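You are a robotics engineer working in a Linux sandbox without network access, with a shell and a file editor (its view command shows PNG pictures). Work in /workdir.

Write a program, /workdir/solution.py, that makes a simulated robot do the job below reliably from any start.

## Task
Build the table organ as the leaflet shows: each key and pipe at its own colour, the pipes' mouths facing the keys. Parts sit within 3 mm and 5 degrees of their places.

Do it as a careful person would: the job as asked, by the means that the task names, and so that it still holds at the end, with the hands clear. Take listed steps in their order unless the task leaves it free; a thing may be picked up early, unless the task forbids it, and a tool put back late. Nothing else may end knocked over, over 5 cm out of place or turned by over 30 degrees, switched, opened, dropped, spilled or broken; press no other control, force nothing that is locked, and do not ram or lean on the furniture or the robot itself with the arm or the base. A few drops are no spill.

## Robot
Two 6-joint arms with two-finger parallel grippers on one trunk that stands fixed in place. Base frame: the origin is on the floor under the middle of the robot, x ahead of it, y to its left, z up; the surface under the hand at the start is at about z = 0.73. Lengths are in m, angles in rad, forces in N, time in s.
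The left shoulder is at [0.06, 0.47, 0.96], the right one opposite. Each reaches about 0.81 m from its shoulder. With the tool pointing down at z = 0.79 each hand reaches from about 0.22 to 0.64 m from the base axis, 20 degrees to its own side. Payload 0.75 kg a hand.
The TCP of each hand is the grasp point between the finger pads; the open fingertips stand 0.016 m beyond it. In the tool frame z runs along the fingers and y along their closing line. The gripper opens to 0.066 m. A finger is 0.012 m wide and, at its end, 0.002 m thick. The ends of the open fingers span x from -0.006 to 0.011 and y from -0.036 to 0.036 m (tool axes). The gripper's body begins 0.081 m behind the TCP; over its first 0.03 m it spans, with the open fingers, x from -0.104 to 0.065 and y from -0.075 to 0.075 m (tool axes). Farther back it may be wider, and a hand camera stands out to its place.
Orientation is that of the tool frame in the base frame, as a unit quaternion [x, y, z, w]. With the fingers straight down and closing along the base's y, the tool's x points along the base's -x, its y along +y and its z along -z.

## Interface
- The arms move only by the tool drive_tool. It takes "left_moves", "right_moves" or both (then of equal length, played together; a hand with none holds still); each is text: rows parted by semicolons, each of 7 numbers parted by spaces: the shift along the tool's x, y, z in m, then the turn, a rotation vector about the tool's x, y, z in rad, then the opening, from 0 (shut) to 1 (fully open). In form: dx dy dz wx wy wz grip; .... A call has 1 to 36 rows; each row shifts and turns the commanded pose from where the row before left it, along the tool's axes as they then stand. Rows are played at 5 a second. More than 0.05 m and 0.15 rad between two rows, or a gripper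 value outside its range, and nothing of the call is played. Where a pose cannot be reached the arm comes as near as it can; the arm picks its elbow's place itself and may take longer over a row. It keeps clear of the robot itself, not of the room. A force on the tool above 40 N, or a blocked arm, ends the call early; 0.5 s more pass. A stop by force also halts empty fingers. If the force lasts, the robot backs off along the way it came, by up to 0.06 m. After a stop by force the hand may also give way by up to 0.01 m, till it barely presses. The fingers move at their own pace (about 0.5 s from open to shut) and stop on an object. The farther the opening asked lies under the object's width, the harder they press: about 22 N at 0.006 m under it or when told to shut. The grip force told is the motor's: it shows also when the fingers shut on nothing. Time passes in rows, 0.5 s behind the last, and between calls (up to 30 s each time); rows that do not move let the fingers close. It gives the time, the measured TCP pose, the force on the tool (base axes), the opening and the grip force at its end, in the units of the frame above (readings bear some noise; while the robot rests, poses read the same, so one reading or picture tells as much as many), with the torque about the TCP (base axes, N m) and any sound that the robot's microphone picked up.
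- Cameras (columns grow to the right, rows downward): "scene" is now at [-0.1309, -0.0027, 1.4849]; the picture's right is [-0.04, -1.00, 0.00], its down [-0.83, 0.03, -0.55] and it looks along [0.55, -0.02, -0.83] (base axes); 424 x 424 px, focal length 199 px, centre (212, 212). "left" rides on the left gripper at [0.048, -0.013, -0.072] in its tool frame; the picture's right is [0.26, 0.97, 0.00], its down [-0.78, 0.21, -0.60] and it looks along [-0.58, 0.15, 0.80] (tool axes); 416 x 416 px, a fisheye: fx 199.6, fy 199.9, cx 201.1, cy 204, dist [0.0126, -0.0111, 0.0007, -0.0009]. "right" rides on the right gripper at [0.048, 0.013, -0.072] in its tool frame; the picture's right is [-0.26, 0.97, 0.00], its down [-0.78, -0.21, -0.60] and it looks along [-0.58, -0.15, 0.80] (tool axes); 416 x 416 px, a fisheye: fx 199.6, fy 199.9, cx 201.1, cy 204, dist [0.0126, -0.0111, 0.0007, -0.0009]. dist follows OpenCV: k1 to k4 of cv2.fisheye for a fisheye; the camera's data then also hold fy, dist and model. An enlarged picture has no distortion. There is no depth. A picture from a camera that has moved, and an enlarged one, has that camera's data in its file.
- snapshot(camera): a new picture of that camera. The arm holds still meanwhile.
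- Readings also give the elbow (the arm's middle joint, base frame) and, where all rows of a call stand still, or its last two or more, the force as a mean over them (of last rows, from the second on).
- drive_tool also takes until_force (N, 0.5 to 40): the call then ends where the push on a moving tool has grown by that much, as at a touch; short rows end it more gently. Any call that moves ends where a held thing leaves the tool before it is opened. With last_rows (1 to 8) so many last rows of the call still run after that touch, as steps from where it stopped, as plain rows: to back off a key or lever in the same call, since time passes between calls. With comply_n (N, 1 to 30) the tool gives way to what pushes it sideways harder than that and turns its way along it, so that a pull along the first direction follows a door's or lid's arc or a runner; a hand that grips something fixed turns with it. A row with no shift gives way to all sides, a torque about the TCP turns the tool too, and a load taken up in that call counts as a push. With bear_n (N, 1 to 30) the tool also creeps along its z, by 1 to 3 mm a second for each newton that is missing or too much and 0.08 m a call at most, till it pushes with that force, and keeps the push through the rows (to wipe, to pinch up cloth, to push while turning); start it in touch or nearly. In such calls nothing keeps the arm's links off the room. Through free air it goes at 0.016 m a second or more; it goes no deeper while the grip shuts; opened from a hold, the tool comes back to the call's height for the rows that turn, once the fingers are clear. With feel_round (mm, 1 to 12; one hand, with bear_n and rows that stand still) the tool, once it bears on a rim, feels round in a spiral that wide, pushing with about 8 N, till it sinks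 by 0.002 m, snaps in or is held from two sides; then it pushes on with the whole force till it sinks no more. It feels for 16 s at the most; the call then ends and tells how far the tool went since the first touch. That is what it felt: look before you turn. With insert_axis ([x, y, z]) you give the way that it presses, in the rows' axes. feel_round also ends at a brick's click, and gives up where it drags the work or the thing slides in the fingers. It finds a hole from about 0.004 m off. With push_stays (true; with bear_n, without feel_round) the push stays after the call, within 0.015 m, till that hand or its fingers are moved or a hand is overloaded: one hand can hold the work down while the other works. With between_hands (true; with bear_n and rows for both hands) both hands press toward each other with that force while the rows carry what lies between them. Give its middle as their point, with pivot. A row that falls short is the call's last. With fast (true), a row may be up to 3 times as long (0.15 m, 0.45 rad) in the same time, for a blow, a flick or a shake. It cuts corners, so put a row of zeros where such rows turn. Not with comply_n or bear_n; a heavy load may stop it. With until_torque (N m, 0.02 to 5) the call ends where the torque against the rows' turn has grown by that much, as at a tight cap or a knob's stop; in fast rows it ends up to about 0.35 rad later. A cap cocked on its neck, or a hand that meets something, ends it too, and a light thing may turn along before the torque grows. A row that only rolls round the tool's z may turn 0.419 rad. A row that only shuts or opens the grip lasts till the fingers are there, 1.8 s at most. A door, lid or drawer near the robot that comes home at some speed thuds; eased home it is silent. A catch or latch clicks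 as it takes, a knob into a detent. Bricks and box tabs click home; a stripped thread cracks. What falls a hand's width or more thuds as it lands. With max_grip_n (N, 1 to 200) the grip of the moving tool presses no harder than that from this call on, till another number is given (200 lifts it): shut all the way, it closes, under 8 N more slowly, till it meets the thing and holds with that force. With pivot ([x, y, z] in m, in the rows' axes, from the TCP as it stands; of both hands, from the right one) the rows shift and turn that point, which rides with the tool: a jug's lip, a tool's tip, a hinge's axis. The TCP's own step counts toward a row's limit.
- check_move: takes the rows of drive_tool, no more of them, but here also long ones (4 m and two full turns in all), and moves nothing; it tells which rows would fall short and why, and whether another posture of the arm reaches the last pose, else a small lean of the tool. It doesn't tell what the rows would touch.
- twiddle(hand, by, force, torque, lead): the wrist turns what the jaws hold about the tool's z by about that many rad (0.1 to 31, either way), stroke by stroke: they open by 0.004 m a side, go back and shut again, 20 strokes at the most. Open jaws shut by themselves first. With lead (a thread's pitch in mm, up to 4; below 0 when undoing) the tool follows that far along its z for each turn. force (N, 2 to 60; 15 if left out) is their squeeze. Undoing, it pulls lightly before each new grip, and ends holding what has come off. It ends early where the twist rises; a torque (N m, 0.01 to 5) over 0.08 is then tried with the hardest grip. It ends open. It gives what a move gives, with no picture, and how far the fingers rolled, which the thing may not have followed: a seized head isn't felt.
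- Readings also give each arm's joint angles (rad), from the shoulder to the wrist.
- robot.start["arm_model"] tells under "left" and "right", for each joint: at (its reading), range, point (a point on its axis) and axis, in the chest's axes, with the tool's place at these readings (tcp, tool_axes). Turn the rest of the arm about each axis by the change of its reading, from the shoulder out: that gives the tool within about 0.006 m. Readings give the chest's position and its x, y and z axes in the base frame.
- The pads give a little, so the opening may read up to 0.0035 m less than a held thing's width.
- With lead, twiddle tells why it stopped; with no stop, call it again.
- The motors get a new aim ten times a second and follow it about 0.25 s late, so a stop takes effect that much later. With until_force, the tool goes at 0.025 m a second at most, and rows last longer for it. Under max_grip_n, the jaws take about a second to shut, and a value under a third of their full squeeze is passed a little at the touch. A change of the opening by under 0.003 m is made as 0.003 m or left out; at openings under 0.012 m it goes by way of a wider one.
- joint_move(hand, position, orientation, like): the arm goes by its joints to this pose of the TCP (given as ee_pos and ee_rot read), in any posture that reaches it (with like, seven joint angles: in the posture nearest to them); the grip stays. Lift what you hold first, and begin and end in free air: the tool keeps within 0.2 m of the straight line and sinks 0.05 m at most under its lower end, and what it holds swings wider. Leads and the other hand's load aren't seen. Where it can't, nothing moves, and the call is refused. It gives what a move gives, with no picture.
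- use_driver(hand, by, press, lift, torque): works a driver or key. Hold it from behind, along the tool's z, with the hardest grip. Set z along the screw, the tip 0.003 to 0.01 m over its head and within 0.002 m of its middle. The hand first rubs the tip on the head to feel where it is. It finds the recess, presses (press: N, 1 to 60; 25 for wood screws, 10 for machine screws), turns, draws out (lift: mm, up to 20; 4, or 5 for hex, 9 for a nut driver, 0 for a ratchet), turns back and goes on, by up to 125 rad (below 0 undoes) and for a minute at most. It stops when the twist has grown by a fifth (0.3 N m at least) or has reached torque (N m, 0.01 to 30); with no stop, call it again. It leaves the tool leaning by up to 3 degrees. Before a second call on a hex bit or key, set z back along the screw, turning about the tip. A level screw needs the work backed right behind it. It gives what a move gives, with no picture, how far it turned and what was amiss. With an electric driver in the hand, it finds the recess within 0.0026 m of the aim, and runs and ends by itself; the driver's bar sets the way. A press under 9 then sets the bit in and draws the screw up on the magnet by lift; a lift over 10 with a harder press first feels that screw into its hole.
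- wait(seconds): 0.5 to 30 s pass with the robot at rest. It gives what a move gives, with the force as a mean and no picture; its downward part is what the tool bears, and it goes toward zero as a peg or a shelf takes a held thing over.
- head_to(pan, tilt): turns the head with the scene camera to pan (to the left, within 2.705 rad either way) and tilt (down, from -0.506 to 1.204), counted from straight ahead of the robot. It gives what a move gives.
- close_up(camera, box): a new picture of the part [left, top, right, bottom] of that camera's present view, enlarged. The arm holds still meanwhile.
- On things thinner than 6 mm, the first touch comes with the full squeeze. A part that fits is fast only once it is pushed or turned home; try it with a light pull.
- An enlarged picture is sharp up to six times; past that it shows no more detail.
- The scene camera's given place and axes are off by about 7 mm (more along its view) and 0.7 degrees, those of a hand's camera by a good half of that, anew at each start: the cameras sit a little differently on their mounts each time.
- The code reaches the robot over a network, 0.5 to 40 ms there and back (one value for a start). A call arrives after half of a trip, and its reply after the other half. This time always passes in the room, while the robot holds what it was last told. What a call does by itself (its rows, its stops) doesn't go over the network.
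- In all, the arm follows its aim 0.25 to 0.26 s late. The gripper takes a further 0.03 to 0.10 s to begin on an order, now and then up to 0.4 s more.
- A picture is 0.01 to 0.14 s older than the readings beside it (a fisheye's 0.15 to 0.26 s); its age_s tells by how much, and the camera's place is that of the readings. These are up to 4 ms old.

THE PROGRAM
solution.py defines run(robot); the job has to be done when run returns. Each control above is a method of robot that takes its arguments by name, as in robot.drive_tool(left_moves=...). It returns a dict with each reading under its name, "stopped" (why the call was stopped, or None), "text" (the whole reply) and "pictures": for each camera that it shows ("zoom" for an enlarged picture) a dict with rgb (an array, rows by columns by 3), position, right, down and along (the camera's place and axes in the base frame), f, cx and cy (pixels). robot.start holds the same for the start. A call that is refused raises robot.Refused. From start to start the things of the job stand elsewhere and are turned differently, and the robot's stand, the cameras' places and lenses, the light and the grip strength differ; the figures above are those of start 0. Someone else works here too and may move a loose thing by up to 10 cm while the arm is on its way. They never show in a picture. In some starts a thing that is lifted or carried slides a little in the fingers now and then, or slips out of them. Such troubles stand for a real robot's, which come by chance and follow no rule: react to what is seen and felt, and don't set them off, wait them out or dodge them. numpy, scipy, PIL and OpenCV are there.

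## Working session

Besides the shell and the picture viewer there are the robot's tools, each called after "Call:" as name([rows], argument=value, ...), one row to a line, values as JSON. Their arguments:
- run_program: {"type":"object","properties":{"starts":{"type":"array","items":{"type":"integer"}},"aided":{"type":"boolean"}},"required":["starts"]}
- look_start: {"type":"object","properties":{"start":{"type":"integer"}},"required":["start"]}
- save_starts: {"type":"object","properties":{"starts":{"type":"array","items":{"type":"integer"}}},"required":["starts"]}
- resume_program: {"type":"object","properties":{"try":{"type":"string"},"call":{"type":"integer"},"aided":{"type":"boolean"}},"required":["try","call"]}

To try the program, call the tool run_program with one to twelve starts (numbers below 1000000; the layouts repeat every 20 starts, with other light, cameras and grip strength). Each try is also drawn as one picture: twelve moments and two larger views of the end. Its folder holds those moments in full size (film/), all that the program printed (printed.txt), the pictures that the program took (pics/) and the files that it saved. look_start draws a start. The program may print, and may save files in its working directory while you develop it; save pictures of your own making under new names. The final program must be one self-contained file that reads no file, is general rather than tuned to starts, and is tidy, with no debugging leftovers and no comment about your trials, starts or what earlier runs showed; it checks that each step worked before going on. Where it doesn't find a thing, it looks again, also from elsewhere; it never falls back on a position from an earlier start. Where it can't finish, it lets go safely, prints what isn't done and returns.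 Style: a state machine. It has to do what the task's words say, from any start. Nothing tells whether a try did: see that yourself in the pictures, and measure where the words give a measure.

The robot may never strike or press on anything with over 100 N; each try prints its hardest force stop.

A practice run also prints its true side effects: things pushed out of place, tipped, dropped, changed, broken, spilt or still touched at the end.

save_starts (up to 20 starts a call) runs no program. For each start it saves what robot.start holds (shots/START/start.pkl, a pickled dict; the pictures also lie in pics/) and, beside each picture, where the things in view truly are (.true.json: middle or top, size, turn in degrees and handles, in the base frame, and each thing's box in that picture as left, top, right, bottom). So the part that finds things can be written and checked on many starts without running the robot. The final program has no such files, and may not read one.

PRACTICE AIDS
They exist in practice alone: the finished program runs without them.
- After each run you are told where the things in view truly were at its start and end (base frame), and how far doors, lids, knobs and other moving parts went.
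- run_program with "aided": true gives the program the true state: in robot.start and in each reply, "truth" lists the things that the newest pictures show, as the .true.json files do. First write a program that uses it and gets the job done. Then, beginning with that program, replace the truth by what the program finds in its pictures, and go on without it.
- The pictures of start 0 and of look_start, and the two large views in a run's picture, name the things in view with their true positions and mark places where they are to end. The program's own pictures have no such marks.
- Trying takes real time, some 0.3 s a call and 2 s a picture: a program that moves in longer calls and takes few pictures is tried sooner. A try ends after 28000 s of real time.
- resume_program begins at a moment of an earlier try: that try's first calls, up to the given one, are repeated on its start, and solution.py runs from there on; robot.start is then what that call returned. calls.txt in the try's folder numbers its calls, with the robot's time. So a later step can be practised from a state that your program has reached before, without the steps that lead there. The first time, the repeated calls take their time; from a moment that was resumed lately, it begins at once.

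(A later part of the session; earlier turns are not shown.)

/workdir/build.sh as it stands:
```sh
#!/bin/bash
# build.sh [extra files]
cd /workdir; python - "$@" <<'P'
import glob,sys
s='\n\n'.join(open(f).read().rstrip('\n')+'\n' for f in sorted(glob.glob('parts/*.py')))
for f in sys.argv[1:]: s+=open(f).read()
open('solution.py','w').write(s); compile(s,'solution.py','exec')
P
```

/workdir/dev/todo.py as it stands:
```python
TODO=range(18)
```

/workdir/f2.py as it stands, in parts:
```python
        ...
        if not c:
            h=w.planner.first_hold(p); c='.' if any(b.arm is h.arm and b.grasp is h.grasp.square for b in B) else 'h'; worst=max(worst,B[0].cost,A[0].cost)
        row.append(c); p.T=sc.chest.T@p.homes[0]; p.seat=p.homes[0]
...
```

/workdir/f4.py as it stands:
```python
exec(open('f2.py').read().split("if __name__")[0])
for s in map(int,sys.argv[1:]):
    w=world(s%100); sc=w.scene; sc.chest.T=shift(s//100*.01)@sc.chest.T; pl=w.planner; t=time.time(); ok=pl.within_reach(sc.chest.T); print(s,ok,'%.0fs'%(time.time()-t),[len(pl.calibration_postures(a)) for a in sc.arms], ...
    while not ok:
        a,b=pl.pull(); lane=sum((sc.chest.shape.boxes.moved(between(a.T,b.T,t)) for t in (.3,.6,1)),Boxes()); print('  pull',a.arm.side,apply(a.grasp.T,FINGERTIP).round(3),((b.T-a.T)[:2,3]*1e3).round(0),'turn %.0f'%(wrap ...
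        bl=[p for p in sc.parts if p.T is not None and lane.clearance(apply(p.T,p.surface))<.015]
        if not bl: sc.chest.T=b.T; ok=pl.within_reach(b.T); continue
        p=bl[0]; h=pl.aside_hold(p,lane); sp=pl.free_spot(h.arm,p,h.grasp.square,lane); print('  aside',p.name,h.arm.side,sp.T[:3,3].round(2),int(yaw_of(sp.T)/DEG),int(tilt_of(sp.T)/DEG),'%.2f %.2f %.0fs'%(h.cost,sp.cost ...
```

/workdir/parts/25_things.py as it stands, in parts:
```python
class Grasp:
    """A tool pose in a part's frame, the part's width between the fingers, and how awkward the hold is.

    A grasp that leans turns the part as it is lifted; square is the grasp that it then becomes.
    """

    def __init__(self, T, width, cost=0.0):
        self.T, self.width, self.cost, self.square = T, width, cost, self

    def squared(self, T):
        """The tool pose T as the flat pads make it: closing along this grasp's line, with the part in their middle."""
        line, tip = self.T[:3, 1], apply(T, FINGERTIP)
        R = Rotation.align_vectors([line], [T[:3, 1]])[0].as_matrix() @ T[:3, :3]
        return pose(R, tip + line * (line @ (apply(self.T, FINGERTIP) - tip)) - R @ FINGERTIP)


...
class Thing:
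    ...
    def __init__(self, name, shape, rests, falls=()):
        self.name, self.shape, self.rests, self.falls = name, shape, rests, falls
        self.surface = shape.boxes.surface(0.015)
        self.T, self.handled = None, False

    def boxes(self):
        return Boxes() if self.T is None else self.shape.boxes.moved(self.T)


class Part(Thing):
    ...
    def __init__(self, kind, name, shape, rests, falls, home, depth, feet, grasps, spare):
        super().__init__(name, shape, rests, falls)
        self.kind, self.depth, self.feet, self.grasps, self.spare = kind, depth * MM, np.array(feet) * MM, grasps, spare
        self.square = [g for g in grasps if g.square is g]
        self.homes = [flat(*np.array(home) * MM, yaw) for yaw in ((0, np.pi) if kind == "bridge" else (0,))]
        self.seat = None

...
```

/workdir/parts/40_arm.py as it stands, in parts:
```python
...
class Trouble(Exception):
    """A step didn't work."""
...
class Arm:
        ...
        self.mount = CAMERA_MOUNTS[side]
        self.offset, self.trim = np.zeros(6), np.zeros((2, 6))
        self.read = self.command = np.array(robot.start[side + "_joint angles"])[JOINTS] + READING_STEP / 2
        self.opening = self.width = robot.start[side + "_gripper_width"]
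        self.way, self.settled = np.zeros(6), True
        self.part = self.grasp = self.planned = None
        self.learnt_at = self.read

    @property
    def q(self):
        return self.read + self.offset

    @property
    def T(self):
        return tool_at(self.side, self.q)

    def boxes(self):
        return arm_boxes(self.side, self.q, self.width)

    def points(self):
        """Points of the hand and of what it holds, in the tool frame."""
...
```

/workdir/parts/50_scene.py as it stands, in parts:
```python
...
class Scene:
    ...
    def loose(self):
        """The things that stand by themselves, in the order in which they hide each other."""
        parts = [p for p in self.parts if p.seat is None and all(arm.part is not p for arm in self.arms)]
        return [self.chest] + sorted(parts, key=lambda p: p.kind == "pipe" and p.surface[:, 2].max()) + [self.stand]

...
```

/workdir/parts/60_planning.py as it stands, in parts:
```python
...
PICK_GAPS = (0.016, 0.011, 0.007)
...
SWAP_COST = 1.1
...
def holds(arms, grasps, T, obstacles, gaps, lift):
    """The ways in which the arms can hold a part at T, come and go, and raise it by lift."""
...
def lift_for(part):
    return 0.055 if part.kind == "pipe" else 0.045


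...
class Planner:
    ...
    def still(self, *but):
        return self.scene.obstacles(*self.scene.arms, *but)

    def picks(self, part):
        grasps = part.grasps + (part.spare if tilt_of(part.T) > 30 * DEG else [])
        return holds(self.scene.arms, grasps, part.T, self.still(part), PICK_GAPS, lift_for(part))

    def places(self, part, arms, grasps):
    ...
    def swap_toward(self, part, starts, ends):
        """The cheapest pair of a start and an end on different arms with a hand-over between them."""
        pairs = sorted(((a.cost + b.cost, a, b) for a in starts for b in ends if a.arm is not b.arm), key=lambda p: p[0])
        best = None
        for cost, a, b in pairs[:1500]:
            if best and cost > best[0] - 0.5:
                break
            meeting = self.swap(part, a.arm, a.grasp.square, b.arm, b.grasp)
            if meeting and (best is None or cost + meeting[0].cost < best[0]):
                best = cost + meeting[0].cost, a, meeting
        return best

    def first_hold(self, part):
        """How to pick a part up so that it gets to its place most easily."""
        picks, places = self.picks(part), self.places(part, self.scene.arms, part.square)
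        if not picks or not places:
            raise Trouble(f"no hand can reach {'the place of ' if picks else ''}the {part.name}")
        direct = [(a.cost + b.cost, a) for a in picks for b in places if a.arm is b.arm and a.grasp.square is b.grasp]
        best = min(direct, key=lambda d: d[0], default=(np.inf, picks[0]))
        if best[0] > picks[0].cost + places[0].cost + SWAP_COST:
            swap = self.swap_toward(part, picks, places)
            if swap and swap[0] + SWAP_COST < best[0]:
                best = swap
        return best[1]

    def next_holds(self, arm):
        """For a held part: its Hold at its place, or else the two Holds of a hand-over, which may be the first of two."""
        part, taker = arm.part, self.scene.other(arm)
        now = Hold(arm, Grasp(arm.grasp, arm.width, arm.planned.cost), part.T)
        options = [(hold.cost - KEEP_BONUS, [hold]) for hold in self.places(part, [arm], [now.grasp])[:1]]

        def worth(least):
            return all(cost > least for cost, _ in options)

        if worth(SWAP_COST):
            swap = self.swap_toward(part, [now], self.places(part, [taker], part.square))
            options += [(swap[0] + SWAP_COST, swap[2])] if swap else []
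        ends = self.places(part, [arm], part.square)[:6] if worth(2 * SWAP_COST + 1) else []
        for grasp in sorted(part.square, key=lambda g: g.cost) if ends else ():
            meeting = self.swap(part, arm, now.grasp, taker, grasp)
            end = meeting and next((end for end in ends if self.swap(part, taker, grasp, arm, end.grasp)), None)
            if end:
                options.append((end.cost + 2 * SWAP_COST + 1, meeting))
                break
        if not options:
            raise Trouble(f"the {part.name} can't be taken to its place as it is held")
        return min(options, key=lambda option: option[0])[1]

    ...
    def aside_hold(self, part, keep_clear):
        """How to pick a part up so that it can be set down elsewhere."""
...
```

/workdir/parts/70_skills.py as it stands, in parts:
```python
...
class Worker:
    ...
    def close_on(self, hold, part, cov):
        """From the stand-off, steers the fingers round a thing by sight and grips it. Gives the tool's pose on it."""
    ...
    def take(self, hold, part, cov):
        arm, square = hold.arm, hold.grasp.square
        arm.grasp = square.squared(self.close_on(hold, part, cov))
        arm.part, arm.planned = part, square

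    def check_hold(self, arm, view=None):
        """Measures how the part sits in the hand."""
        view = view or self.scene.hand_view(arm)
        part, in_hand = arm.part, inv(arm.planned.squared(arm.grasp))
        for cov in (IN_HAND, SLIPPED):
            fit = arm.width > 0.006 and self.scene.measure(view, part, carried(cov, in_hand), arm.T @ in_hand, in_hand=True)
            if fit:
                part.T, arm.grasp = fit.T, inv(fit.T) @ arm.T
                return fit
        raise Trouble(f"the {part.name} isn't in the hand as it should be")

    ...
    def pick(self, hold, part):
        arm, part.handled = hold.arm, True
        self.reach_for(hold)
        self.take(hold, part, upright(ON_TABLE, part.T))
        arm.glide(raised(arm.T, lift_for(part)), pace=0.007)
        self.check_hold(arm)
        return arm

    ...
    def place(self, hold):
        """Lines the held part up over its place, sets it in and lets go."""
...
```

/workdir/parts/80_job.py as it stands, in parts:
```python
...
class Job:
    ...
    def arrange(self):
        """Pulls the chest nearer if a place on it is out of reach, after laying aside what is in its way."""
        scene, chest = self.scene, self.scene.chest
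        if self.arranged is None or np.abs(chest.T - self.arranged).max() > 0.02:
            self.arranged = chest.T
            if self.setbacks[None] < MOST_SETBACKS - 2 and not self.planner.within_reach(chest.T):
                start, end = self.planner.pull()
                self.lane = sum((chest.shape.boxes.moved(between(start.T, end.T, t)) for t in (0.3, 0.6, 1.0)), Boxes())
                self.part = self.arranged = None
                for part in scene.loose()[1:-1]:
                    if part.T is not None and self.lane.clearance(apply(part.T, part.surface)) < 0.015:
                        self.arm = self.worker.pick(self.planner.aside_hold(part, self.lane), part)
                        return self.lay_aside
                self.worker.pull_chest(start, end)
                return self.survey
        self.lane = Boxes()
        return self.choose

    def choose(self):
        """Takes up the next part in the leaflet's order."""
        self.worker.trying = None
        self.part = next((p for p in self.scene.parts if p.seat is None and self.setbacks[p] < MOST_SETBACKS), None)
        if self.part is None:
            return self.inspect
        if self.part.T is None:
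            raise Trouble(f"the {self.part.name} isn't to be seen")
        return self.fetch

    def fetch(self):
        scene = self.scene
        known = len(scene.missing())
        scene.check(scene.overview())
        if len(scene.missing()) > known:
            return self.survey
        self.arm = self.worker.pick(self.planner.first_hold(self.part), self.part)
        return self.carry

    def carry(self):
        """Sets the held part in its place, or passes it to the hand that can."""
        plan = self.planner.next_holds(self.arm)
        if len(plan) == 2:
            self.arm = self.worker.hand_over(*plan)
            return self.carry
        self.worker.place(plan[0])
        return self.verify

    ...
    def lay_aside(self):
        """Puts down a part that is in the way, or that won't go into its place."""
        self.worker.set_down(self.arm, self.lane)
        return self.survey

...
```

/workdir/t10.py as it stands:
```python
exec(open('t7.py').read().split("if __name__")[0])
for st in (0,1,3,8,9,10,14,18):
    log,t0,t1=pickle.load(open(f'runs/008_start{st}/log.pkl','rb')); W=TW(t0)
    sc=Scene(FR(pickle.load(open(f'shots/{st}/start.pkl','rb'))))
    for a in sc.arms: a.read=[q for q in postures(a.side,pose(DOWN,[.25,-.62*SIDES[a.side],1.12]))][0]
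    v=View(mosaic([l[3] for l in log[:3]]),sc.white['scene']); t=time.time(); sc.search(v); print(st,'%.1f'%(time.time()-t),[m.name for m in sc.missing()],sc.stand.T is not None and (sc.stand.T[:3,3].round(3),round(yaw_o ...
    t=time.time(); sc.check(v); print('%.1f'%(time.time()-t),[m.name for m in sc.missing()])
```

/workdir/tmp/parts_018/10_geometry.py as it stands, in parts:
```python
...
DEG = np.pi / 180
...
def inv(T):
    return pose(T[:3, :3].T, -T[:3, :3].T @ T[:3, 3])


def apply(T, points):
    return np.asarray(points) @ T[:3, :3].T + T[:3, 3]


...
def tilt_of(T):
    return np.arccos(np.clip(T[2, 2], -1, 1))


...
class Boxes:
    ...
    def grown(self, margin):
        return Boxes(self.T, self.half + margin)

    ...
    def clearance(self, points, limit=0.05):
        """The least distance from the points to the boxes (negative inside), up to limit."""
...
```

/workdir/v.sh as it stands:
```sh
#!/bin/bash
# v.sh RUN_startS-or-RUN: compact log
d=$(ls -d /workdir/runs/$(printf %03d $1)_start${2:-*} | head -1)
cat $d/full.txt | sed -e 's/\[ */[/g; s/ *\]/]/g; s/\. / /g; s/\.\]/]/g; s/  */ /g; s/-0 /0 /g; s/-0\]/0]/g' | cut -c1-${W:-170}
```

```bash
cd /workdir && python - <<'P'
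def sub(f,a,b,n=1):
    s=open(f).read(); assert s.count(a)>=1,(f,a); open(f,'w').write(s.replace(a,b) if n==0 else s.replace(a,b,n))
f='parts/25_things.py'
sub(f,"""    A grasp that leans turns the part as it is lifted; square is the grasp that it then becomes.
""","""    A grasp that leans off the part's faces holds it askew, somewhere between itself and the grasp square.
""")
sub(f,"""    def squared(self, T):""","""    @property
    def leans(self):
        return self.square is not self

    def squared(self, T):""")
sub(f,"if g.square is g]","if not g.leans]")
f='parts/60_planning.py'
s=open(f).read(); a=s.index("    def first_hold"); b=s.index("    def next_holds")
s=s[:a]+'''    def first_hold(self, part):
        """How to pick a part up so that it gets to its place most easily. A leaning grasp is the last resort."""
        picks, places = self.picks(part), self.places(part, self.scene.arms, part.square)
        if not picks or not places:
            raise Trouble(f"no hand can reach {'the place of ' if picks else ''}the {part.name}")
        square = [pick for pick in picks if not pick.grasp.leans]
        if not square or square[0].cost > picks[0].cost + 2 * SWAP_COST:
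            return picks[0]
        direct = [(a.cost + b.cost, a) for a in square for b in places if a.arm is b.arm and a.grasp is b.grasp]
        best = min(direct, key=lambda d: d[0], default=(np.inf, square[0]))
        if best[0] > square[0].cost + places[0].cost + SWAP_COST:
            swap = self.swap_toward(part, square, places)
            if swap and swap[0] + SWAP_COST < best[0]:
                best = swap
        return best[1]

'''+s[b:]; open(f,'w').write(s)
sub(f,"a.arm, a.grasp.square, b.arm","a.arm, a.grasp, b.arm")
f='parts/70_skills.py'
sub(f,'''        arm, square = hold.arm, hold.grasp.square
        arm.grasp = square.squared(self.close_on(hold, part, cov))
        arm.part, arm.planned = part, square
''','''        hold.arm.grasp = hold.grasp.square.squared(self.close_on(hold, part, cov))
        hold.arm.part, hold.arm.planned = part, hold.grasp
''')
sub(f,"inv(arm.planned.squared(arm.grasp))","inv(arm.planned.square.squared(arm.grasp))")
f='parts/80_job.py'
sub(f,'''        plan = self.planner.next_holds(self.arm)
''','''        if self.arm.planned.leans:
            return self.lay_aside
        plan = self.planner.next_holds(self.arm)
''')
sub(f,'"""Puts down a part that is in the way, or that won\'t go into its place."""','"""Puts down a part that is in the way, is held askew or won\'t go into its place."""')
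sub('f2.py',"c='.' if any","c='L' if h.grasp.leans else '.' if any")
P
(python f4.py 14 18 > tmp/fa.txt 2>&1 &) ; python f2.py 1 8 17 18; cat tmp/fa.txt; ./build.sh dev/debug.py dev/todo.py; grep -c REFUSED runs/019*/full.txt; grep -h -A1 -B1 REFUSED runs/019_start1/full.txt | sed 's/  */ /g'| cut -c1-150 | head -30
```

```text
 1 [ 0.45 -0.05]  -89 .h...... .. ..hhhhhh stand [0.47 0.32] -61 worst 1.6 26s
 8 [ 0.44 -0.06]  -93 ........ .. ..hhhhhh stand [0.4 0.3] -88 worst 1.6 27s
17 [ 0.44 -0.1 ]  -88 ....h... .. ..hhh.hh stand [0.32 0.27] -72 worst 1.6 31s
18 [ 0.53 -0.02] -177 XXX..... L. hhhhh... stand [0.5  0.23] -65 worst 2.2 27s
14 False 0s [8, 8] 1s
  pull left [ 0.17   0.056 -0.007] [-55.   3.] turn 1 0.18 0.18 2s
  aside pipe rack right [ 0.6  -0.34  0.73] 114 0 0.00 0.00 4s
  pull left [ 0.17   0.056 -0.007] [-55.   3.] turn 1 0.18 0.18 5s
18 False 0s [8, 8] 1s
  pull right [ 0.17  -0.008 -0.007] [-75.  -0.] turn -0 0.18 0.18 2s
  aside pipe rack left [0.34 0.36 0.73] -101 0 0.00 0.00 7s
  pull right [ 0.17  -0.008 -0.007] [-75.  -0.] turn -0 0.18 0.18 8s
runs/019_start1/full.txt:3
runs/019_start9/full.txt:0
 next [87] right tip[ -0. -14. 7.] z[-0. 0.7 -0.7] x[ 0. -0.7 -0.7] q[ 1.2 1. 0.9 -0.8 1.1 1.6] gap9 cost0.78
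 REFUSED 88 joint_move it found no way there; nothing moved
 95 [-1.4 -0.2 34.4] [-1.2 -0.2 34.6] rot [ 0.3 0.1 -0.4] 1.00 0.70 0.94 0.00 true [-1. -1. 35.]
--
 next [1228] right tip[ 0. -0. 120.] z[-0.6 -0. -0.8] x[ 0.8 -0. -0.6] q[ 0.4 0.6 1.3 0.6 1.1 -1.4] gap14 cost0.49
 REFUSED 1230 joint_move it found no way there; nothing moved
 REFUSED 1232 joint_move it found no way there; nothing moved
 1240 [-2.2 -1.8 61.9] [-2.4 -1.9 61.9] rot [ 0.2 -0.2 0.3] 0.99 0.89 0.97 0.87 
```

```bash
cd /workdir && python - <<'P'
def sub(f,a,b,n=1):
    s=open(f).read(); assert s.count(a)>=1,(f,a); open(f,'w').write(s.replace(a,b) if n==0 else s.replace(a,b,n))
f='parts/60_planning.py'
sub(f,'''    def picks(self, part):
        grasps = part.grasps + (part.spare if tilt_of(part.T) > 30 * DEG else [])
        return holds(self.scene.arms, grasps, part.T, self.still(part), PICK_GAPS, lift_for(part))
''','''    def picks(self, part, *but):
        grasps = part.grasps + (part.spare if tilt_of(part.T) > 30 * DEG else [])
        return holds(self.scene.arms, grasps, part.T, self.still(part, *but), PICK_GAPS, lift_for(part))

    def lying_in(self, room, *but):
        """The loose parts that reach into some boxes."""
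        return [p for p in self.scene.loose()[1:-1] if p not in but and p.T is not None and room.clearance(apply(p.T, p.surface)) < 0.015]

    def blocker(self, part):
        """A loose part that keeps the hands from this one, or None."""
        if self.picks(part):
            return None
        return next((other for other in self.lying_in(part.boxes().grown(0.04), part) if self.picks(part, other)), None)
''')
f='parts/80_job.py'
sub(f,'''                for part in scene.loose()[1:-1]:
                    if part.T is not None and self.lane.clearance(apply(part.T, part.surface)) < 0.015:
                        self.arm = self.worker.pick(self.planner.aside_hold(part, self.lane), part)
                        return self.lay_aside
''','''                blockers = self.planner.lying_in(self.lane)
                if blockers:
                    return self.clear_away(blockers[0])
''')
sub(f,'''    def choose(self):''','''    def clear_away(self, blocker):
        self.arm = self.worker.pick(self.planner.aside_hold(blocker, self.lane), blocker)
        return self.lay_aside

    def choose(self):''')
sub(f,'''        self.arm = self.worker.pick(self.planner.first_hold''','''        blocker = self.planner.blocker(self.part)
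        if blocker:
            self.lane = self.part.boxes().grown(0.04)
            return self.clear_away(blocker)
        self.arm = self.worker.pick(self.planner.first_hold''')
P
./build.sh dev/debug.py dev/todo.py
```

```text
(no output)
```

Call:
run_program(starts=[29,38,30,34], aided=true)

```text
start 29: the program ran to its end; ended at 11 s after 13 calls; force stops 0; side effects: none; picture: runs/020_start29/film.png
truly, at the start (base frame, m): organ wind chest middle [0.617, -0.064, 0.769], turned 8.0 degrees; black key rail middle [0.315, -0.192, 0.748], turned -95.0 degrees; pipe rack board middle [0.398, -0.116, 0.75], turned -91.0 degrees; red organ key middle [0.632, -0.419, 0.738], turned -69.0 degrees; orange organ key middle [0.369, -0.506, 0.738], turned 97.0 degrees; yellow organ key middle [0.612, -0.662, 0.738], turned 167.0 degrees; green organ key middle [0.354, -0.396, 0.738], turned -73.0 degrees; teal organ key middle [0.376, -0.577, 0.738], turned 57.0 degrees; blue organ key middle [0.516, -0.585, 0.738], turned -36.0 degrees; purple organ key middle [0.43, -0.452, 0.738], turned -93.0 degrees; pink organ key middle [0.607, -0.278, 0.738], turned 90.0 degrees; red lipped organ pipe middle [0.545, 0.199, 0.841], turned -73.0 degrees; orange lipped organ pipe middle [0.527, 0.315, 0.833], turned -95.0 degrees; yellow lipped organ pipe middle [0.553, 0.142, 0.825], turned -76.0 degrees; green lipped organ pipe middle [0.536, 0.256, 0.821], turned -61.0 degrees; teal lipped organ pipe middle [0.465, 0.246, 0.815], turned -87.0 degrees
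truly, at the end (base frame, m): organ wind chest middle [0.617, -0.064, 0.769], turned 8.0 degrees; black key rail middle [0.315, -0.192, 0.748], turned -95.0 degrees; pipe rack board middle [0.398, -0.116, 0.75], turned -91.0 degrees; red organ key middle [0.632, -0.419, 0.738], turned -69.0 degrees; orange organ key middle [0.369, -0.506, 0.738], turned 97.0 degrees; yellow organ key middle [0.612, -0.662, 0.738], turned 167.0 degrees; green organ key middle [0.354, -0.396, 0.738], turned -73.0 degrees; teal organ key middle [0.376, -0.577, 0.738], turned 57.0 degrees; blue organ key middle [0.516, -0.585, 0.738], turned -36.0 degrees; purple organ key middle [0.43, -0.452, 0.738], turned -93.0 degrees; pink organ key middle [0.607, -0.278, 0.738], turned 90.0 degrees; red lipped organ pipe middle [0.545, 0.199, 0.841], turned -73.0 degrees; orange lipped organ pipe middle [0.527, 0.315, 0.833], turned -95.0 degrees; yellow lipped organ pipe middle [0.553, 0.142, 0.825], turned -76.0 degrees; green lipped organ pipe middle [0.536, 0.256, 0.821], turned -61.0 degrees; teal lipped organ pipe middle [0.465, 0.246, 0.815], turned -87.0 degrees
Traceback (most recent call last):
TypeError: can only concatenate list (not "tuple") to list
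real 8s cpu 1s

start 38: the program ran to its end; ended at 10 s after 12 calls; force stops 0; side effects: none; picture: runs/020_start38/film.png
truly, at the start (base frame, m): organ wind chest middle [0.529, -0.015, 0.769], turned -177.0 degrees; black key rail middle [0.215, 0.072, 0.748], turned -89.0 degrees; pipe rack board middle [0.302, -0.027, 0.75], turned -95.0 degrees; red organ key middle [0.549, -0.377, 0.738], turned 10.0 degrees; orange organ key middle [0.246, -0.388, 0.738], turned -117.0 degrees; yellow organ key middle [0.423, -0.531, 0.738], turned -125.0 degrees; green organ key middle [0.269, -0.292, 0.738], turned -134.0 degrees; teal organ key middle [0.313, -0.526, 0.738], turned 21.0 degrees; blue organ key middle [0.443, -0.394, 0.738], turned -73.0 degrees; purple organ key middle [0.392, -0.334, 0.738], turned 96.0 degrees; pink organ key middle [0.45, -0.236, 0.738], turned -125.0 degrees; red lipped organ pipe middle [0.548, 0.215, 0.841], turned -57.0 degrees; orange lipped organ pipe middle [0.5, 0.321, 0.833], turned -79.0 degrees; yellow lipped organ pipe middle [0.573, 0.163, 0.825], turned -60.0 degrees; green lipped organ pipe middle [0.524, 0.268, 0.821], turned -45.0 degrees; teal lipped organ pipe middle [0.459, 0.239, 0.815], turned -71.0 degrees
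truly, at the end (base frame, m): organ wind chest middle [0.529, -0.015, 0.769], turned -177.0 degrees; black key rail middle [0.215, 0.072, 0.748], turned -89.0 degrees; pipe rack board middle [0.302, -0.027, 0.75], turned -95.0 degrees; red organ key middle [0.549, -0.377, 0.738], turned 10.0 degrees; orange organ key middle [0.246, -0.388, 0.738], turned -117.0 degrees; yellow organ key middle [0.423, -0.531, 0.738], turned -125.0 degrees; green organ key middle [0.269, -0.292, 0.738], turned -134.0 degrees; teal organ key middle [0.313, -0.526, 0.738], turned 21.0 degrees; blue organ key middle [0.443, -0.394, 0.738], turned -73.0 degrees; purple organ key middle [0.392, -0.334, 0.738], turned 96.0 degrees; pink organ key middle [0.45, -0.236, 0.738], turned -125.0 degrees; red lipped organ pipe middle [0.548, 0.215, 0.841], turned -57.0 degrees; orange lipped organ pipe middle [0.5, 0.321, 0.833], turned -79.0 degrees; yellow lipped organ pipe middle [0.573, 0.163, 0.825], turned -60.0 degrees; green lipped organ pipe middle [0.524, 0.268, 0.821], turned -45.0 degrees; teal lipped organ pipe middle [0.459, 0.239, 0.815], turned -71.0 degrees
Traceback (most recent call last):
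TypeError: can only concatenate list (not "tuple") to list
real 7s cpu 1s

start 30: the program ran to its end; ended at 11 s after 13 calls; force stops 0; side effects: none; picture: runs/020_start30/film.png
truly, at the start (base frame, m): organ wind chest middle [0.543, -0.15, 0.769], turned -93.0 degrees; black key rail middle [0.317, -0.207, 0.748], turned -90.0 degrees; pipe rack board middle [0.397, -0.115, 0.75], turned -87.0 degrees; red organ key middle [0.666, -0.389, 0.738], turned -109.0 degrees; orange organ key middle [0.324, -0.467, 0.738], turned 18.0 degrees; yellow organ key middle [0.557, -0.582, 0.738], turned -85.0 degrees; green organ key middle [0.401, -0.377, 0.738], turned -95.0 degrees; teal organ key middle [0.458, -0.509, 0.738], turned 50.0 degrees; blue organ key middle [0.633, -0.505, 0.738], turned -45.0 degrees; purple organ key middle [0.416, -0.434, 0.738], turned -77.0 degrees; pink organ key middle [0.554, -0.425, 0.738], turned -90.0 degrees; red lipped organ pipe middle [0.566, 0.153, 0.841], turned -111.0 degrees; orange lipped organ pipe middle [0.623, 0.254, 0.833], turned -133.0 degrees; yellow lipped organ pipe middle [0.537, 0.102, 0.825], turned -114.0 degrees; green lipped organ pipe middle [0.594, 0.203, 0.821], turned -99.0 degrees; teal lipped organ pipe middle [0.532, 0.239, 0.815], turned -125.0 degrees
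truly, at the end (base frame, m): organ wind chest middle [0.543, -0.15, 0.769], turned -93.0 degrees; black key rail middle [0.317, -0.207, 0.748], turned -90.0 degrees; pipe rack board middle [0.397, -0.115, 0.75], turned -87.0 degrees; red organ key middle [0.666, -0.389, 0.738], turned -109.0 degrees; orange organ key middle [0.324, -0.467, 0.738], turned 18.0 degrees; yellow organ key middle [0.557, -0.582, 0.738], turned -85.0 degrees; green organ key middle [0.401, -0.377, 0.738], turned -95.0 degrees; teal organ key middle [0.458, -0.509, 0.738], turned 50.0 degrees; blue organ key middle [0.633, -0.505, 0.738], turned -45.0 degrees; purple organ key middle [0.416, -0.434, 0.738], turned -77.0 degrees; pink organ key middle [0.554, -0.425, 0.738], turned -90.0 degrees; red lipped organ pipe middle [0.566, 0.153, 0.841], turned -111.0 degrees; orange lipped organ pipe middle [0.623, 0.254, 0.833], turned -133.0 degrees; yellow lipped organ pipe middle [0.537, 0.102, 0.825], turned -114.0 degrees; green lipped organ pipe middle [0.594, 0.203, 0.821], turned -99.0 degrees; teal lipped organ pipe middle [0.532, 0.239, 0.815], turned -125.0 degrees
Traceback (most recent call last):
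TypeError: can only concatenate list (not "tuple") to list
real 8s cpu 2s

start 34: the program ran to its end; ended at 14 s after 15 calls; force stops 0; side effects: none; picture: runs/020_start34/film.png
truly, at the start (base frame, m): organ wind chest middle [0.551, 0.0, 0.769], turned 156.0 degrees; black key rail middle [0.24, 0.034, 0.748], turned -92.0 degrees; pipe rack board middle [0.299, -0.08, 0.75], turned -92.0 degrees; red organ key middle [0.464, -0.342, 0.738], turned -96.0 degrees; orange organ key middle [0.25, -0.441, 0.738], turned 176.0 degrees; yellow organ key middle [0.457, -0.453, 0.738], turned 95.0 degrees; green organ key middle [0.275, -0.28, 0.738], turned -84.0 degrees; teal organ key middle [0.441, -0.534, 0.738], turned 73.0 degrees; blue organ key middle [0.432, -0.397, 0.738], turned -89.0 degrees; purple organ key middle [0.246, -0.326, 0.738], turned -91.0 degrees; pink organ key middle [0.375, -0.218, 0.738], turned -30.0 degrees; red lipped organ pipe middle [0.402, 0.3, 0.841], turned -70.0 degrees; orange lipped organ pipe middle [0.377, 0.414, 0.833], turned -92.0 degrees; yellow lipped organ pipe middle [0.414, 0.244, 0.825], turned -73.0 degrees; green lipped organ pipe middle [0.39, 0.357, 0.821], turned -58.0 degrees; teal lipped organ pipe middle [0.319, 0.343, 0.815], turned -84.0 degrees
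truly, at the end (base frame, m): organ wind chest middle [0.551, 0.0, 0.769], turned 156.0 degrees; black key rail middle [0.24, 0.034, 0.748], turned -92.0 degrees; pipe rack board middle [0.299, -0.08, 0.75], turned -92.0 degrees; red organ key middle [0.464, -0.342, 0.738], turned -96.0 degrees; orange organ key middle [0.25, -0.441, 0.738], turned 176.0 degrees; yellow organ key middle [0.457, -0.453, 0.738], turned 95.0 degrees; green organ key middle [0.275, -0.28, 0.738], turned -84.0 degrees; teal organ key middle [0.441, -0.534, 0.738], turned 73.0 degrees; blue organ key middle [0.432, -0.397, 0.738], turned -89.0 degrees; purple organ key middle [0.246, -0.326, 0.738], turned -91.0 degrees; pink organ key middle [0.375, -0.218, 0.738], turned -30.0 degrees; red lipped organ pipe middle [0.402, 0.3, 0.841], turned -70.0 degrees; orange lipped organ pipe middle [0.377, 0.414, 0.833], turned -92.0 degrees; yellow lipped organ pipe middle [0.414, 0.244, 0.825], turned -73.0 degrees; green lipped organ pipe middle [0.39, 0.357, 0.821], turned -58.0 degrees; teal lipped organ pipe middle [0.319, 0.343, 0.815], turned -84.0 degrees
Traceback (most recent call last):
TypeError: can only concatenate list (not "tuple") to list
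real 10s cpu 2s
```

```bash
cd /workdir && sed -i 's/self.name, self.shape, self.rests, self.falls = name, shape, rests, falls/self.name, self.shape, self.rests, self.falls = name, shape, rests, list(falls)/' parts/25_things.py && sed -i 's/(0,1,3,8,9,10,14,18)/(9,)/' t10.py && python t10.py && ./build.sh dev/debug.py dev/todo.py && python -m pyflakes solution.py 2>&1 | head -5; rm -rf runs/020* runs/01[0-6]*/pics runs/019*/film; df -h . | tail -1
```

```text
9 3.5 [] (array([0.492, 0.231, 0.719]), 99) 1.4 []
python3.13: No module named pyflakes
/dev/vda        252G  2.1G   80G   3% /
```

Call:
run_program(starts=[29,38,30], aided=true)

```text
start 29: the program ran to its end; ended at 1412 s after 1438 calls; force stops 0; side effects: organ pipe on the floor; picture: runs/021_start29/film.png
truly, at the start (base frame, m): organ wind chest middle [0.617, -0.064, 0.769], turned 8.0 degrees; black key rail middle [0.315, -0.192, 0.748], turned -95.0 degrees; pipe rack board middle [0.398, -0.116, 0.75], turned -91.0 degrees; red organ key middle [0.632, -0.419, 0.738], turned -69.0 degrees; orange organ key middle [0.369, -0.506, 0.738], turned 97.0 degrees; yellow organ key middle [0.612, -0.662, 0.738], turned 167.0 degrees; green organ key middle [0.354, -0.396, 0.738], turned -73.0 degrees; teal organ key middle [0.376, -0.577, 0.738], turned 57.0 degrees; blue organ key middle [0.516, -0.585, 0.738], turned -36.0 degrees; purple organ key middle [0.43, -0.452, 0.738], turned -93.0 degrees; pink organ key middle [0.607, -0.278, 0.738], turned 90.0 degrees; red lipped organ pipe middle [0.545, 0.199, 0.841], turned -73.0 degrees; orange lipped organ pipe middle [0.527, 0.315, 0.833], turned -95.0 degrees; yellow lipped organ pipe middle [0.553, 0.142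, 0.825], turned -76.0 degrees; green lipped organ pipe middle [0.536, 0.256, 0.821], turned -61.0 degrees; teal lipped organ pipe middle [0.465, 0.246, 0.815], turned -87.0 degrees
truly, at the end (base frame, m): organ wind chest middle [0.456, -0.089, 0.769], turned 2.0 degrees; black key rail middle [0.456, -0.098, 0.805], turned 2.0 degrees; pipe rack board middle [0.454, -0.033, 0.806], turned -178.0 degrees; red organ key middle [0.331, -0.132, 0.804], turned 2.0 degrees; orange organ key middle [0.367, -0.132, 0.804], turned 1.0 degrees; yellow organ key middle [0.404, -0.131, 0.804], turned 2.0 degrees; green organ key middle [0.438, -0.13, 0.804], turned 2.0 degrees; teal organ key middle [0.475, -0.129, 0.804], turned 2.0 degrees; blue organ key middle [0.512, -0.127, 0.804], turned 2.0 degrees; purple organ key middle [0.546, -0.127, 0.804], turned 2.0 degrees; pink organ key middle [0.61, -0.435, 0.738], turned 99.0 degrees; red lipped organ pipe middle [0.39, -0.405, 0.744], turned 24.0 degrees; orange lipped organ pipe middle [0.375, 0.23, 0.013], turned 131.0 degrees; yellow lipped organ pipe middle [0.4, -0.037, 0.875], turned 2.0 degrees; green lipped organ pipe middle [0.436, -0.036, 0.872], turned 2.0 degrees; teal lipped organ pipe middle [0.472, -0.034, 0.865], turned 2.0 degrees
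Setback: the pink key can't be taken to its place as it is held.
Setback: the pink key can't be taken to its place as it is held.
Setback: the pink key can't be taken to its place as it is held.
Setback: the pink key can't be taken to its place as it is held.
Setback: the red pipe doesn't sit right.
Setback: the red pipe doesn't sit right.
Setback: the red pipe doesn't go in.
Setback: the red pipe doesn't go in.
Setback: the orange pipe doesn't go in.
Setback: the orange pipe doesn't go in.
Setback: the orange pipe doesn't go in.
Setback: the orange pipe doesn't go in.
   onchest 1428 green pipe [ 0.  -0.1  0.3 -0.2  0.5 -1.6] 0.75/58 0.76/59 
Not in place: pink key, red pipe, orange pipe.
real 1366s cpu 201s

start 38: the program ran to its end; ended at 1302 s after 1326 calls; force stops 0; side effects: none; picture: runs/021_start38/film.png
truly, at the start (base frame, m): organ wind chest middle [0.529, -0.015, 0.769], turned -177.0 degrees; black key rail middle [0.215, 0.072, 0.748], turned -89.0 degrees; pipe rack board middle [0.302, -0.027, 0.75], turned -95.0 degrees; red organ key middle [0.549, -0.377, 0.738], turned 10.0 degrees; orange organ key middle [0.246, -0.388, 0.738], turned -117.0 degrees; yellow organ key middle [0.423, -0.531, 0.738], turned -125.0 degrees; green organ key middle [0.269, -0.292, 0.738], turned -134.0 degrees; teal organ key middle [0.313, -0.526, 0.738], turned 21.0 degrees; blue organ key middle [0.443, -0.394, 0.738], turned -73.0 degrees; purple organ key middle [0.392, -0.334, 0.738], turned 96.0 degrees; pink organ key middle [0.45, -0.236, 0.738], turned -125.0 degrees; red lipped organ pipe middle [0.548, 0.215, 0.841], turned -57.0 degrees; orange lipped organ pipe middle [0.5, 0.321, 0.833], turned -79.0 degrees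; yellow lipped organ pipe middle [0.573, 0.163, 0.825], turned -60.0 degrees; green lipped organ pipe middle [0.524, 0.268, 0.821], turned -45.0 degrees; teal lipped organ pipe middle [0.459, 0.239, 0.815], turned -71.0 degrees
truly, at the end (base frame, m): organ wind chest middle [0.448, -0.028, 0.769], turned -177.0 degrees; black key rail middle [0.448, -0.02, 0.805], turned 3.0 degrees; pipe rack board middle [0.451, -0.084, 0.806], turned 3.0 degrees; red organ key middle [0.549, -0.377, 0.738], turned 10.0 degrees; orange organ key middle [0.536, 0.017, 0.804], turned -177.0 degrees; yellow organ key middle [0.501, 0.014, 0.804], turned -178.0 degrees; green organ key middle [0.465, 0.012, 0.804], turned -178.0 degrees; teal organ key middle [0.429, 0.012, 0.804], turned -178.0 degrees; blue organ key middle [0.392, 0.01, 0.804], turned -178.0 degrees; purple organ key middle [0.356, 0.008, 0.804], turned -177.0 degrees; pink organ key middle [0.32, 0.006, 0.804], turned -177.0 degrees; red lipped organ pipe middle [0.576, -0.076, 0.891], turned -177.0 degrees; orange lipped organ pipe middle [0.541, -0.077, 0.883], turned -177.0 degrees; yellow lipped organ pipe middle [0.504, -0.08, 0.875], turned -178.0 degrees; green lipped organ pipe middle [0.469, -0.081, 0.872], turned -177.0 degrees; teal lipped organ pipe middle [0.432, -0.083, 0.865], turned -177.0 degrees
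Setback: no hand can reach the place of the red key.
Setback: no hand can reach the place of the red key.
Setback: no hand can reach the place of the red key.
Setback: no hand can reach the place of the red key.
Setback: the orange key doesn't go in.
Setback: the blue key isn't in the hand as it should be.
Setback: a move of the left arm was refused: it found no way there; nothing moved.
Setback: a move of the right arm was refused: it found no way there; nothing moved.
   onchest 1321 pink pipe [ 0.  -0.1  0.1 -0.  -0.5 -1.5] 0.96/54 0.96/54 
Not in place: red key.
real 1213s cpu 173s

start 30: the program ran to its end; ended at 1356 s after 1459 calls; force stops 0; side effects: none; picture: runs/021_start30/film.png
truly, at the start (base frame, m): organ wind chest middle [0.543, -0.15, 0.769], turned -93.0 degrees; black key rail middle [0.317, -0.207, 0.748], turned -90.0 degrees; pipe rack board middle [0.397, -0.115, 0.75], turned -87.0 degrees; red organ key middle [0.666, -0.389, 0.738], turned -109.0 degrees; orange organ key middle [0.324, -0.467, 0.738], turned 18.0 degrees; yellow organ key middle [0.557, -0.582, 0.738], turned -85.0 degrees; green organ key middle [0.401, -0.377, 0.738], turned -95.0 degrees; teal organ key middle [0.458, -0.509, 0.738], turned 50.0 degrees; blue organ key middle [0.633, -0.505, 0.738], turned -45.0 degrees; purple organ key middle [0.416, -0.434, 0.738], turned -77.0 degrees; pink organ key middle [0.554, -0.425, 0.738], turned -90.0 degrees; red lipped organ pipe middle [0.566, 0.153, 0.841], turned -111.0 degrees; orange lipped organ pipe middle [0.623, 0.254, 0.833], turned -133.0 degrees; yellow lipped organ pipe middle [0.537, 0.102, 0.825], turned -114.0 degrees; green lipped organ pipe middle [0.594, 0.203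, 0.821], turned -99.0 degrees; teal lipped organ pipe middle [0.532, 0.239, 0.815], turned -125.0 degrees
truly, at the end (base frame, m): organ wind chest middle [0.543, -0.15, 0.769], turned -93.0 degrees; black key rail middle [0.535, -0.151, 0.805], turned 87.0 degrees; pipe rack board middle [0.599, -0.154, 0.806], turned -93.0 degrees; red organ key middle [0.31, 0.079, 0.74], turned 1.0 degrees; orange organ key middle [0.508, -0.058, 0.804], turned -93.0 degrees; yellow organ key middle [0.506, -0.095, 0.804], turned -93.0 degrees; green organ key middle [0.504, -0.131, 0.804], turned -93.0 degrees; teal organ key middle [0.503, -0.167, 0.804], turned -93.0 degrees; blue organ key middle [0.501, -0.202, 0.804], turned -93.0 degrees; purple organ key middle [0.499, -0.239, 0.804], turned -93.0 degrees; pink organ key middle [0.498, -0.275, 0.804], turned -93.0 degrees; red lipped organ pipe middle [0.566, 0.153, 0.841], turned -111.0 degrees; orange lipped organ pipe middle [0.623, 0.254, 0.833], turned -133.0 degrees; yellow lipped organ pipe middle [0.537, 0.102, 0.825], turned -114.0 degrees; green lipped organ pipe middle [0.594, 0.203, 0.821], turned -99.0 degrees; teal lipped organ pipe middle [0.532, 0.239, 0.815], turned -125.0 degrees
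Setback: the right arm was stopped: stopped in row 8 (right hand): the held thing left the tool; the commanded pose is now the measured one.
Setback: the red key isn't where it was.
Setback: the right arm finds no free way.
Setback: the red key isn't where it was.
Setback: a move of the right arm was refused: it found no way there; nothing moved.
Setback: a move of the right arm was refused: it found no way there; nothing moved.
Setback: a move of the right arm was refused: it found no way there; nothing moved.
Setback: the right arm was stopped: stopped in row 7 (right hand): the held thing left the tool; the commanded pose is now the measured one.
Setback: the key rail doesn't go in.
Setback: no hand can reach the red pipe.
Setback: no hand can reach the red pipe.
Setback: no hand can reach the red pipe.
   onchest 1447 pipe rack [ 0.4 -0.  -0.1  0.   0.  -0.1] 0.99/279 0.99/279 
Not in place: red key, red pipe, orange pipe, yellow pipe, green pipe, teal pipe, blue pipe, purple pipe, pink pipe.
real 1123s cpu 167s
```

```bash
cd /workdir; W=150 ./v.sh 21 29 | grep -v "nofit" | awk '/^pull|^aside|set down|^survey/ && NR<25; /pink key:/{f=1} /key rail:/{f=0} /red pipe:/{f=1} /yellow pipe:/{f=0} f' | cut -c1-150 | head -90
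```

```text
survey [13] missing [] chest [605.91 -71.52] 7.4
survey [73] missing [] chest [619.79 -68.8] 7.8
pull [73] right tip[-170 -8 -7] z[0 0 -1] x[0 1 0] q[0.8 0.8 1.1 0 1.2 2.2] gap7 cost0.18 [-173.02 -13.86]
aside [73] key rail right tip[0 0 23] z[0 0 -1] x[-1 0 0] q[0.8 0.5 2 0 0.7 2.5] gap16 cost0.00
 set down [102] [535.39 -336.24 819.9]
survey [109] missing [] chest [619.82 -68.81] 7.8
pull [109] right tip[-170 -8 -7] z[0 0 -1] x[0 1 0] q[0.8 0.8 1.1 0 1.2 2.2] gap7 cost0.18 [-173.02 -13.86]
aside [109] pipe rack right tip[0 0 29] z[0.3 0 -1] x[1 0 0.3] q[0.7 0.6 1.7 0.3 0.7 2.1] gap16 cost0.02
 set down [140] [462.4 -244.22 822.78]
survey [148] missing [] chest [619.83 -68.81] 7.8
pull [148] right tip[-170 -8 -7] z[0 0 -1] x[0 1 0] q[0.8 0.8 1.1 0 1.2 2.2] gap7 cost0.18 [-173.02 -13.86]
survey [176] missing [] chest [457.32 -93.52] 1.3
[514 505s] pink key: right tip[0 -14 6] z[0 -0.2 -1] x[0 1 -0.2] q[0.3 1 1 -0.1 0.9 0.4] gap16 cost0.08
 closed [526] w19.3 off [-0.2 0.3 -0.4 0.1 0 0.2]
Setback: the pink key can't be taken to its place as it is held.
Setback: the pink key can't be taken to its place as it is held.
Setback: the pink key can't be taken to its place as it is held.
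Setback: the pink key can't be taken to its place as it is held.
 set down [536] [611.91 -440.7 798.68]
survey [543] missing [] chest [458.17 -92.75] 1.2
[650 626s] red pipe: left tip[0 0 173] z[0.6 0 -0.8] x[-0.8 0 -0.6] q[0.3 0.5 1.4 0.6 0.9 -1.3] gap16 cost0.24
 closed [669] w25.2 off [0.2 -0.4 0.5 0.1 0.4 0.2]
 next [672] left tip[4 -2 172] z[0.5 0 -0.8] x[-0.8 0 -0.5] q[1.3 0.7 0.9 -0.6 1.4 1.4] gap14 cost1.10
 680 [-7.7 0.1 57.4] [-7.4 -0.3 57.4] rot [0.7 0.4 -0.6] 0.95 0.72 0.97 0.89 true [-4 -1 55]
 684 [-1.1 -0.3 49.2] [-1.2 -0.3 49.2] rot [-0.1 -0.2 0] 0.95 0.78 0.96 0.89 true [2 0 47]
 689 [-0.4 0.6 45.4] [-0.4 0.5 45.4] rot [0.2 -0.1 0] 0.95 0.72 0.96 0.89 true [3 0 43]
 693 [-0.1 0.4 2.4] [-0.2 0.5 2.4] rot [-0.2 -0.1 0.4] 0.92 0.70 0.94 0.92 true [4 1 0]
 onchest 697 red pipe [-0.2 -0.1 1.1 -0.9 2 0.3] 0.85/134 0.84/133 BAD
 REFUSED 700 joint_move it found no way there; nothing moved
 onchest 705 red pipe [-0.1 -0.1 0.4 -0.8 2 -0.1] 0.90/120 0.89/119 BAD
Setback: the red pipe doesn't sit right.
survey [708] missing [] chest [458.27 -92.51] 1.2
[711 685s] red pipe: right tip[0 0 192] z[0 0.3 -0.9] x[0 -0.9 -0.3] q[0.9 0.4 1.3 0.3 1.2 -0.7] gap16 cost0.09
 closed [725] w25.0 off [0.1 -0.8 0 0 0 0]
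 next [728] right tip[0 0 192] z[0 0.3 -0.9] x[0 -0.9 -0.3] q[0.9 0.3 1.4 0.2 1.2 -0.7] gap14 cost0.49
 732 [-1.1 2.9 62.9] [-0.9 2.8 62.9] rot [0.2 0.3 -0.2] 0.97 0.86 0.81 0.91 true [0 2 62]
 737 [0.1 1.2 47.5] [0.1 1.2 47.5] rot [0 -0.1 0.3] 0.97 0.84 0.81 0.88 true [0 1 47]
 742 [0.5 0.2 43.2] [0.4 0.2 43.2] rot [0 -0.1 -0.4] 0.97 0.83 0.81 0.89 true [1 0 43]
 746 [-0.6 -0.5 0.4] [-0.5 -0.5 0.4] rot [0 0.2 -0.1] 0.96 0.86 0.97 0.92 true [0 0 0]
 onchest 750 red pipe [-0.1 0 -0.4 1.3 1.2 -0.8] 0.82/120 0.82/119 BAD
 onchest 756 red pipe [0 -0.2 0.4 1 1.4 0] 0.91/120 0.91/120 BAD
Setback: the red pipe doesn't sit right.
survey [759] missing [] chest [458.23 -92.57] 1.2
[762 731s] red pipe: right tip[0 0 148] z[0 0 -1] x[1 0 0] q[1 0.5 1.1 0 1.5 -2.2] gap16 cost0.15
 closed [781] w25.0 off [0.1 0.4 -0.9 -0.2 0.1 0]
 next [784] right tip[0 0 148] z[0 0 -1] x[1 0 0] q[1 0.6 1.1 0 1.5 -2.1] gap14 cost0.46
 788 [-1.5 0.2 62.4] [-1.5 0.5 62.4] rot [-0.5 0 -0.4] 0.96 0.84 0.97 0.92 true [-1 1 62]
 793 [0.1 -0.2 47.9] [0.1 -0.2 47.9] rot [0 0.1 0] 0.97 0.83 0.98 0.84 true [1 0 47]
 797 [-0.3 0 5.2] [-0.2 -0.5 5.2] rot [0.9 0.2 -0.3] 0.86 0.85 0.96 0.90 true [1 -1 4]
Setback: the red pipe doesn't go in.
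 next [798] right tip[0 0 148] z[0 0 -1] x[1 0 0] q[1 0.6 1.1 0 1.5 -2.1] gap14 cost1.20
 802 [-1.5 1.5 62.6] [-1.7 1.6 62.6] rot [-0.3 -0.2 -0.6] 0.96 0.85 0.97 0.90 true [-1 2 62]
 807 [-1.4 0.1 48.6] [-1.2 0.3 48.6] rot [-0.3 0.3 0.2] 0.96 0.83 0.99 0.85 true [0 0 48]
 812 [-0.2 -0.3 44.4] [-0.2 -0.3 44.4] rot [0 0 0] 0.96 0.84 0.98 0.85 true [0 0 44]
 816 [-0.1 0.5 8.4] [0 0.1 8.4] rot [0.8 0.2 -0.2] 0.90 0.90 0.95 0.87 true [1 0 8]
Setback: the red pipe doesn't go in.
 set down [827] [385.25 -434.28 822.22]
survey [835] missing [] chest [458.34 -92.24] 1.2
[838 811s] orange pipe: left tip[0 0 134] z[0.6 0 -0.8] x[-0.8 0 -0.6] q[0.1 0.6 1.4 0.7 1.2 -1.8] gap16 cost0.28
 closed [851] w24.5 off [1.3 0 -1.1 0.1 -0.4 0.1]
 next [854] left tip[1 -2 134] z[0.5 0 -0.8] x[-0.8 0 -0.5] q[1.2 0.8 0.9 -0.6 1.3 1.3] gap14 cost0.87
 862 [-8.5 -3.9 59.8] [-8.2 -3.8 59.8] rot [-0.1 0.6 -0.4] 0.95 0.73 0.97 0.92 true [-5 -4 60]
 866 [0.7 -0.2 48.3] [0.2 -0.4 48.3] rot [0.4 -1 0.3] 0.94 0.69 0.93 0.78 true [2 0 49]
 871 [0 0.6 45.2] [-0.1 0.5 45.2] rot [0.1 -0.1 -0.2] 0.94 0.69 0.97 0.90 true [3 1 46]
 875 [1.8 0.2 12] [1.5 0 12] rot [0.3 -0.5 0.5] 0.67 0.67 0.63 1.00 true [5 0 12]
Setback: the orange pipe doesn't go in.
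 next [876] left tip[4 -1 135] z[0.5 0 -0.9] x[-0.9 0 -0.5] q[1.2 0.8 0.9 -0.5 1.3 1.3] gap14 cost1.63
 880 [-6.9 -3.2 60.1] [-6.1 -3.1 60.1] rot [-0.2 1.6 -0.9] 0.94 0.67 0.97 0.90 true [-2 -3 60]
 885 [-0.4 0 49.2] [-0.5 0 49.2] rot [0 -0.3 0.2] 0.94 0.71 0.96 0.81 true [2 1 49]
 890 [0.4 0 45.3] [0.5 0.1 45.3] rot [-0.2 0.1 -0.1] 0.94 0.71 0.97 0.92 true [3 1 46]
 894 [2.6 -0.3 8.5] [2.3 0.1 8.5] rot [-0.7 -0.5 0] 0.95 0.71 0.95 0.97 true [4 2 9]
Setback: the orange pipe doesn't go in.
 next [895] left tip[4 -1 135] z[0.5 0 -0.9] x[-0.9 0 -0.5] q[1.2 0.8 0.9 -0.5 1.3 1.3] gap14 cost2.38
 899 [-7.3 -4.8 60.6] [-6.5 -4.9 60.6] rot [0.1 1.6 -0.7] 0.88 0.70 0.98 0.85 true [-2 -3 60]
 904 [-0.4 0.7 49.4] [-0.5 0.6 49.4] rot [0.2 -0.1 0.4] 0.89 0.66 0.94 0.87 true [2 2 49]
 909 [-0.3 0.7 44.2] [-0.4 0.6 44.2] rot [0.1 -0.2 0] 0.90 0.71 0.96 0.87 true [2 3 44]
 913 [2.2 -0.5 12.5] [1.8 0.5 12.5] rot [-2 -0.7 0.2] 0.73 0.67 0.64 1.00 true [5 1 13]
Setback: the orange pipe doesn't go in.
 next [914] left tip[3 -2 135] z[0.5 0 -0.9] x[-0.9 0 -0.5] q[1.2 0.8 0.9 -0.5 1.3 1.3] gap14 cost3.15
 918 [-7.7 -6.5 60.5] [-6.8 -6.3 60.4] rot [-0.4 1.7 -0.8] 0.91 0.70 0.96 0.92 true [-3 -5 60]
 923 [-0.2 -0.3 49.8] [-0.3 -0.4 49.8] rot [0.2 -0.3 0] 0.93 0.71 0.96 0.80 true [2 1 50]
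 928 [1.7 1 43.4] [1.6 1 43.4] rot [0 -0.1 0.2] 0.91 0.68 0.93 0.86 true [4 2 44]
 933 [-0.8 0 47.4] [-0.7 0.1 47.4] rot [-0.1 0.1 0.1] 0.92 0.71 0.94 0.86 true [2 1 48]
 937 [1.1 0.2 13.9] [1.1 -0.1 13.9] rot [0.5 0 0.4] 0.63 0.67 0.63 0.97 true [5 -1 13]
Setback: the orange pipe doesn't go in.
 set down [948] [352.06 220.9 812.66]
 TEXT 950 t: 935.0 left_ee_pos: [-0.0137, 0.1224, 1.1156] left_ee_rot: [0.555, 0.252, -0.457, 0.648] left_contact_force: [-0.6, -6.7, -1.8] left_ft_to
survey [958] missing [] chest [458.17 -92.51] 1.3
```

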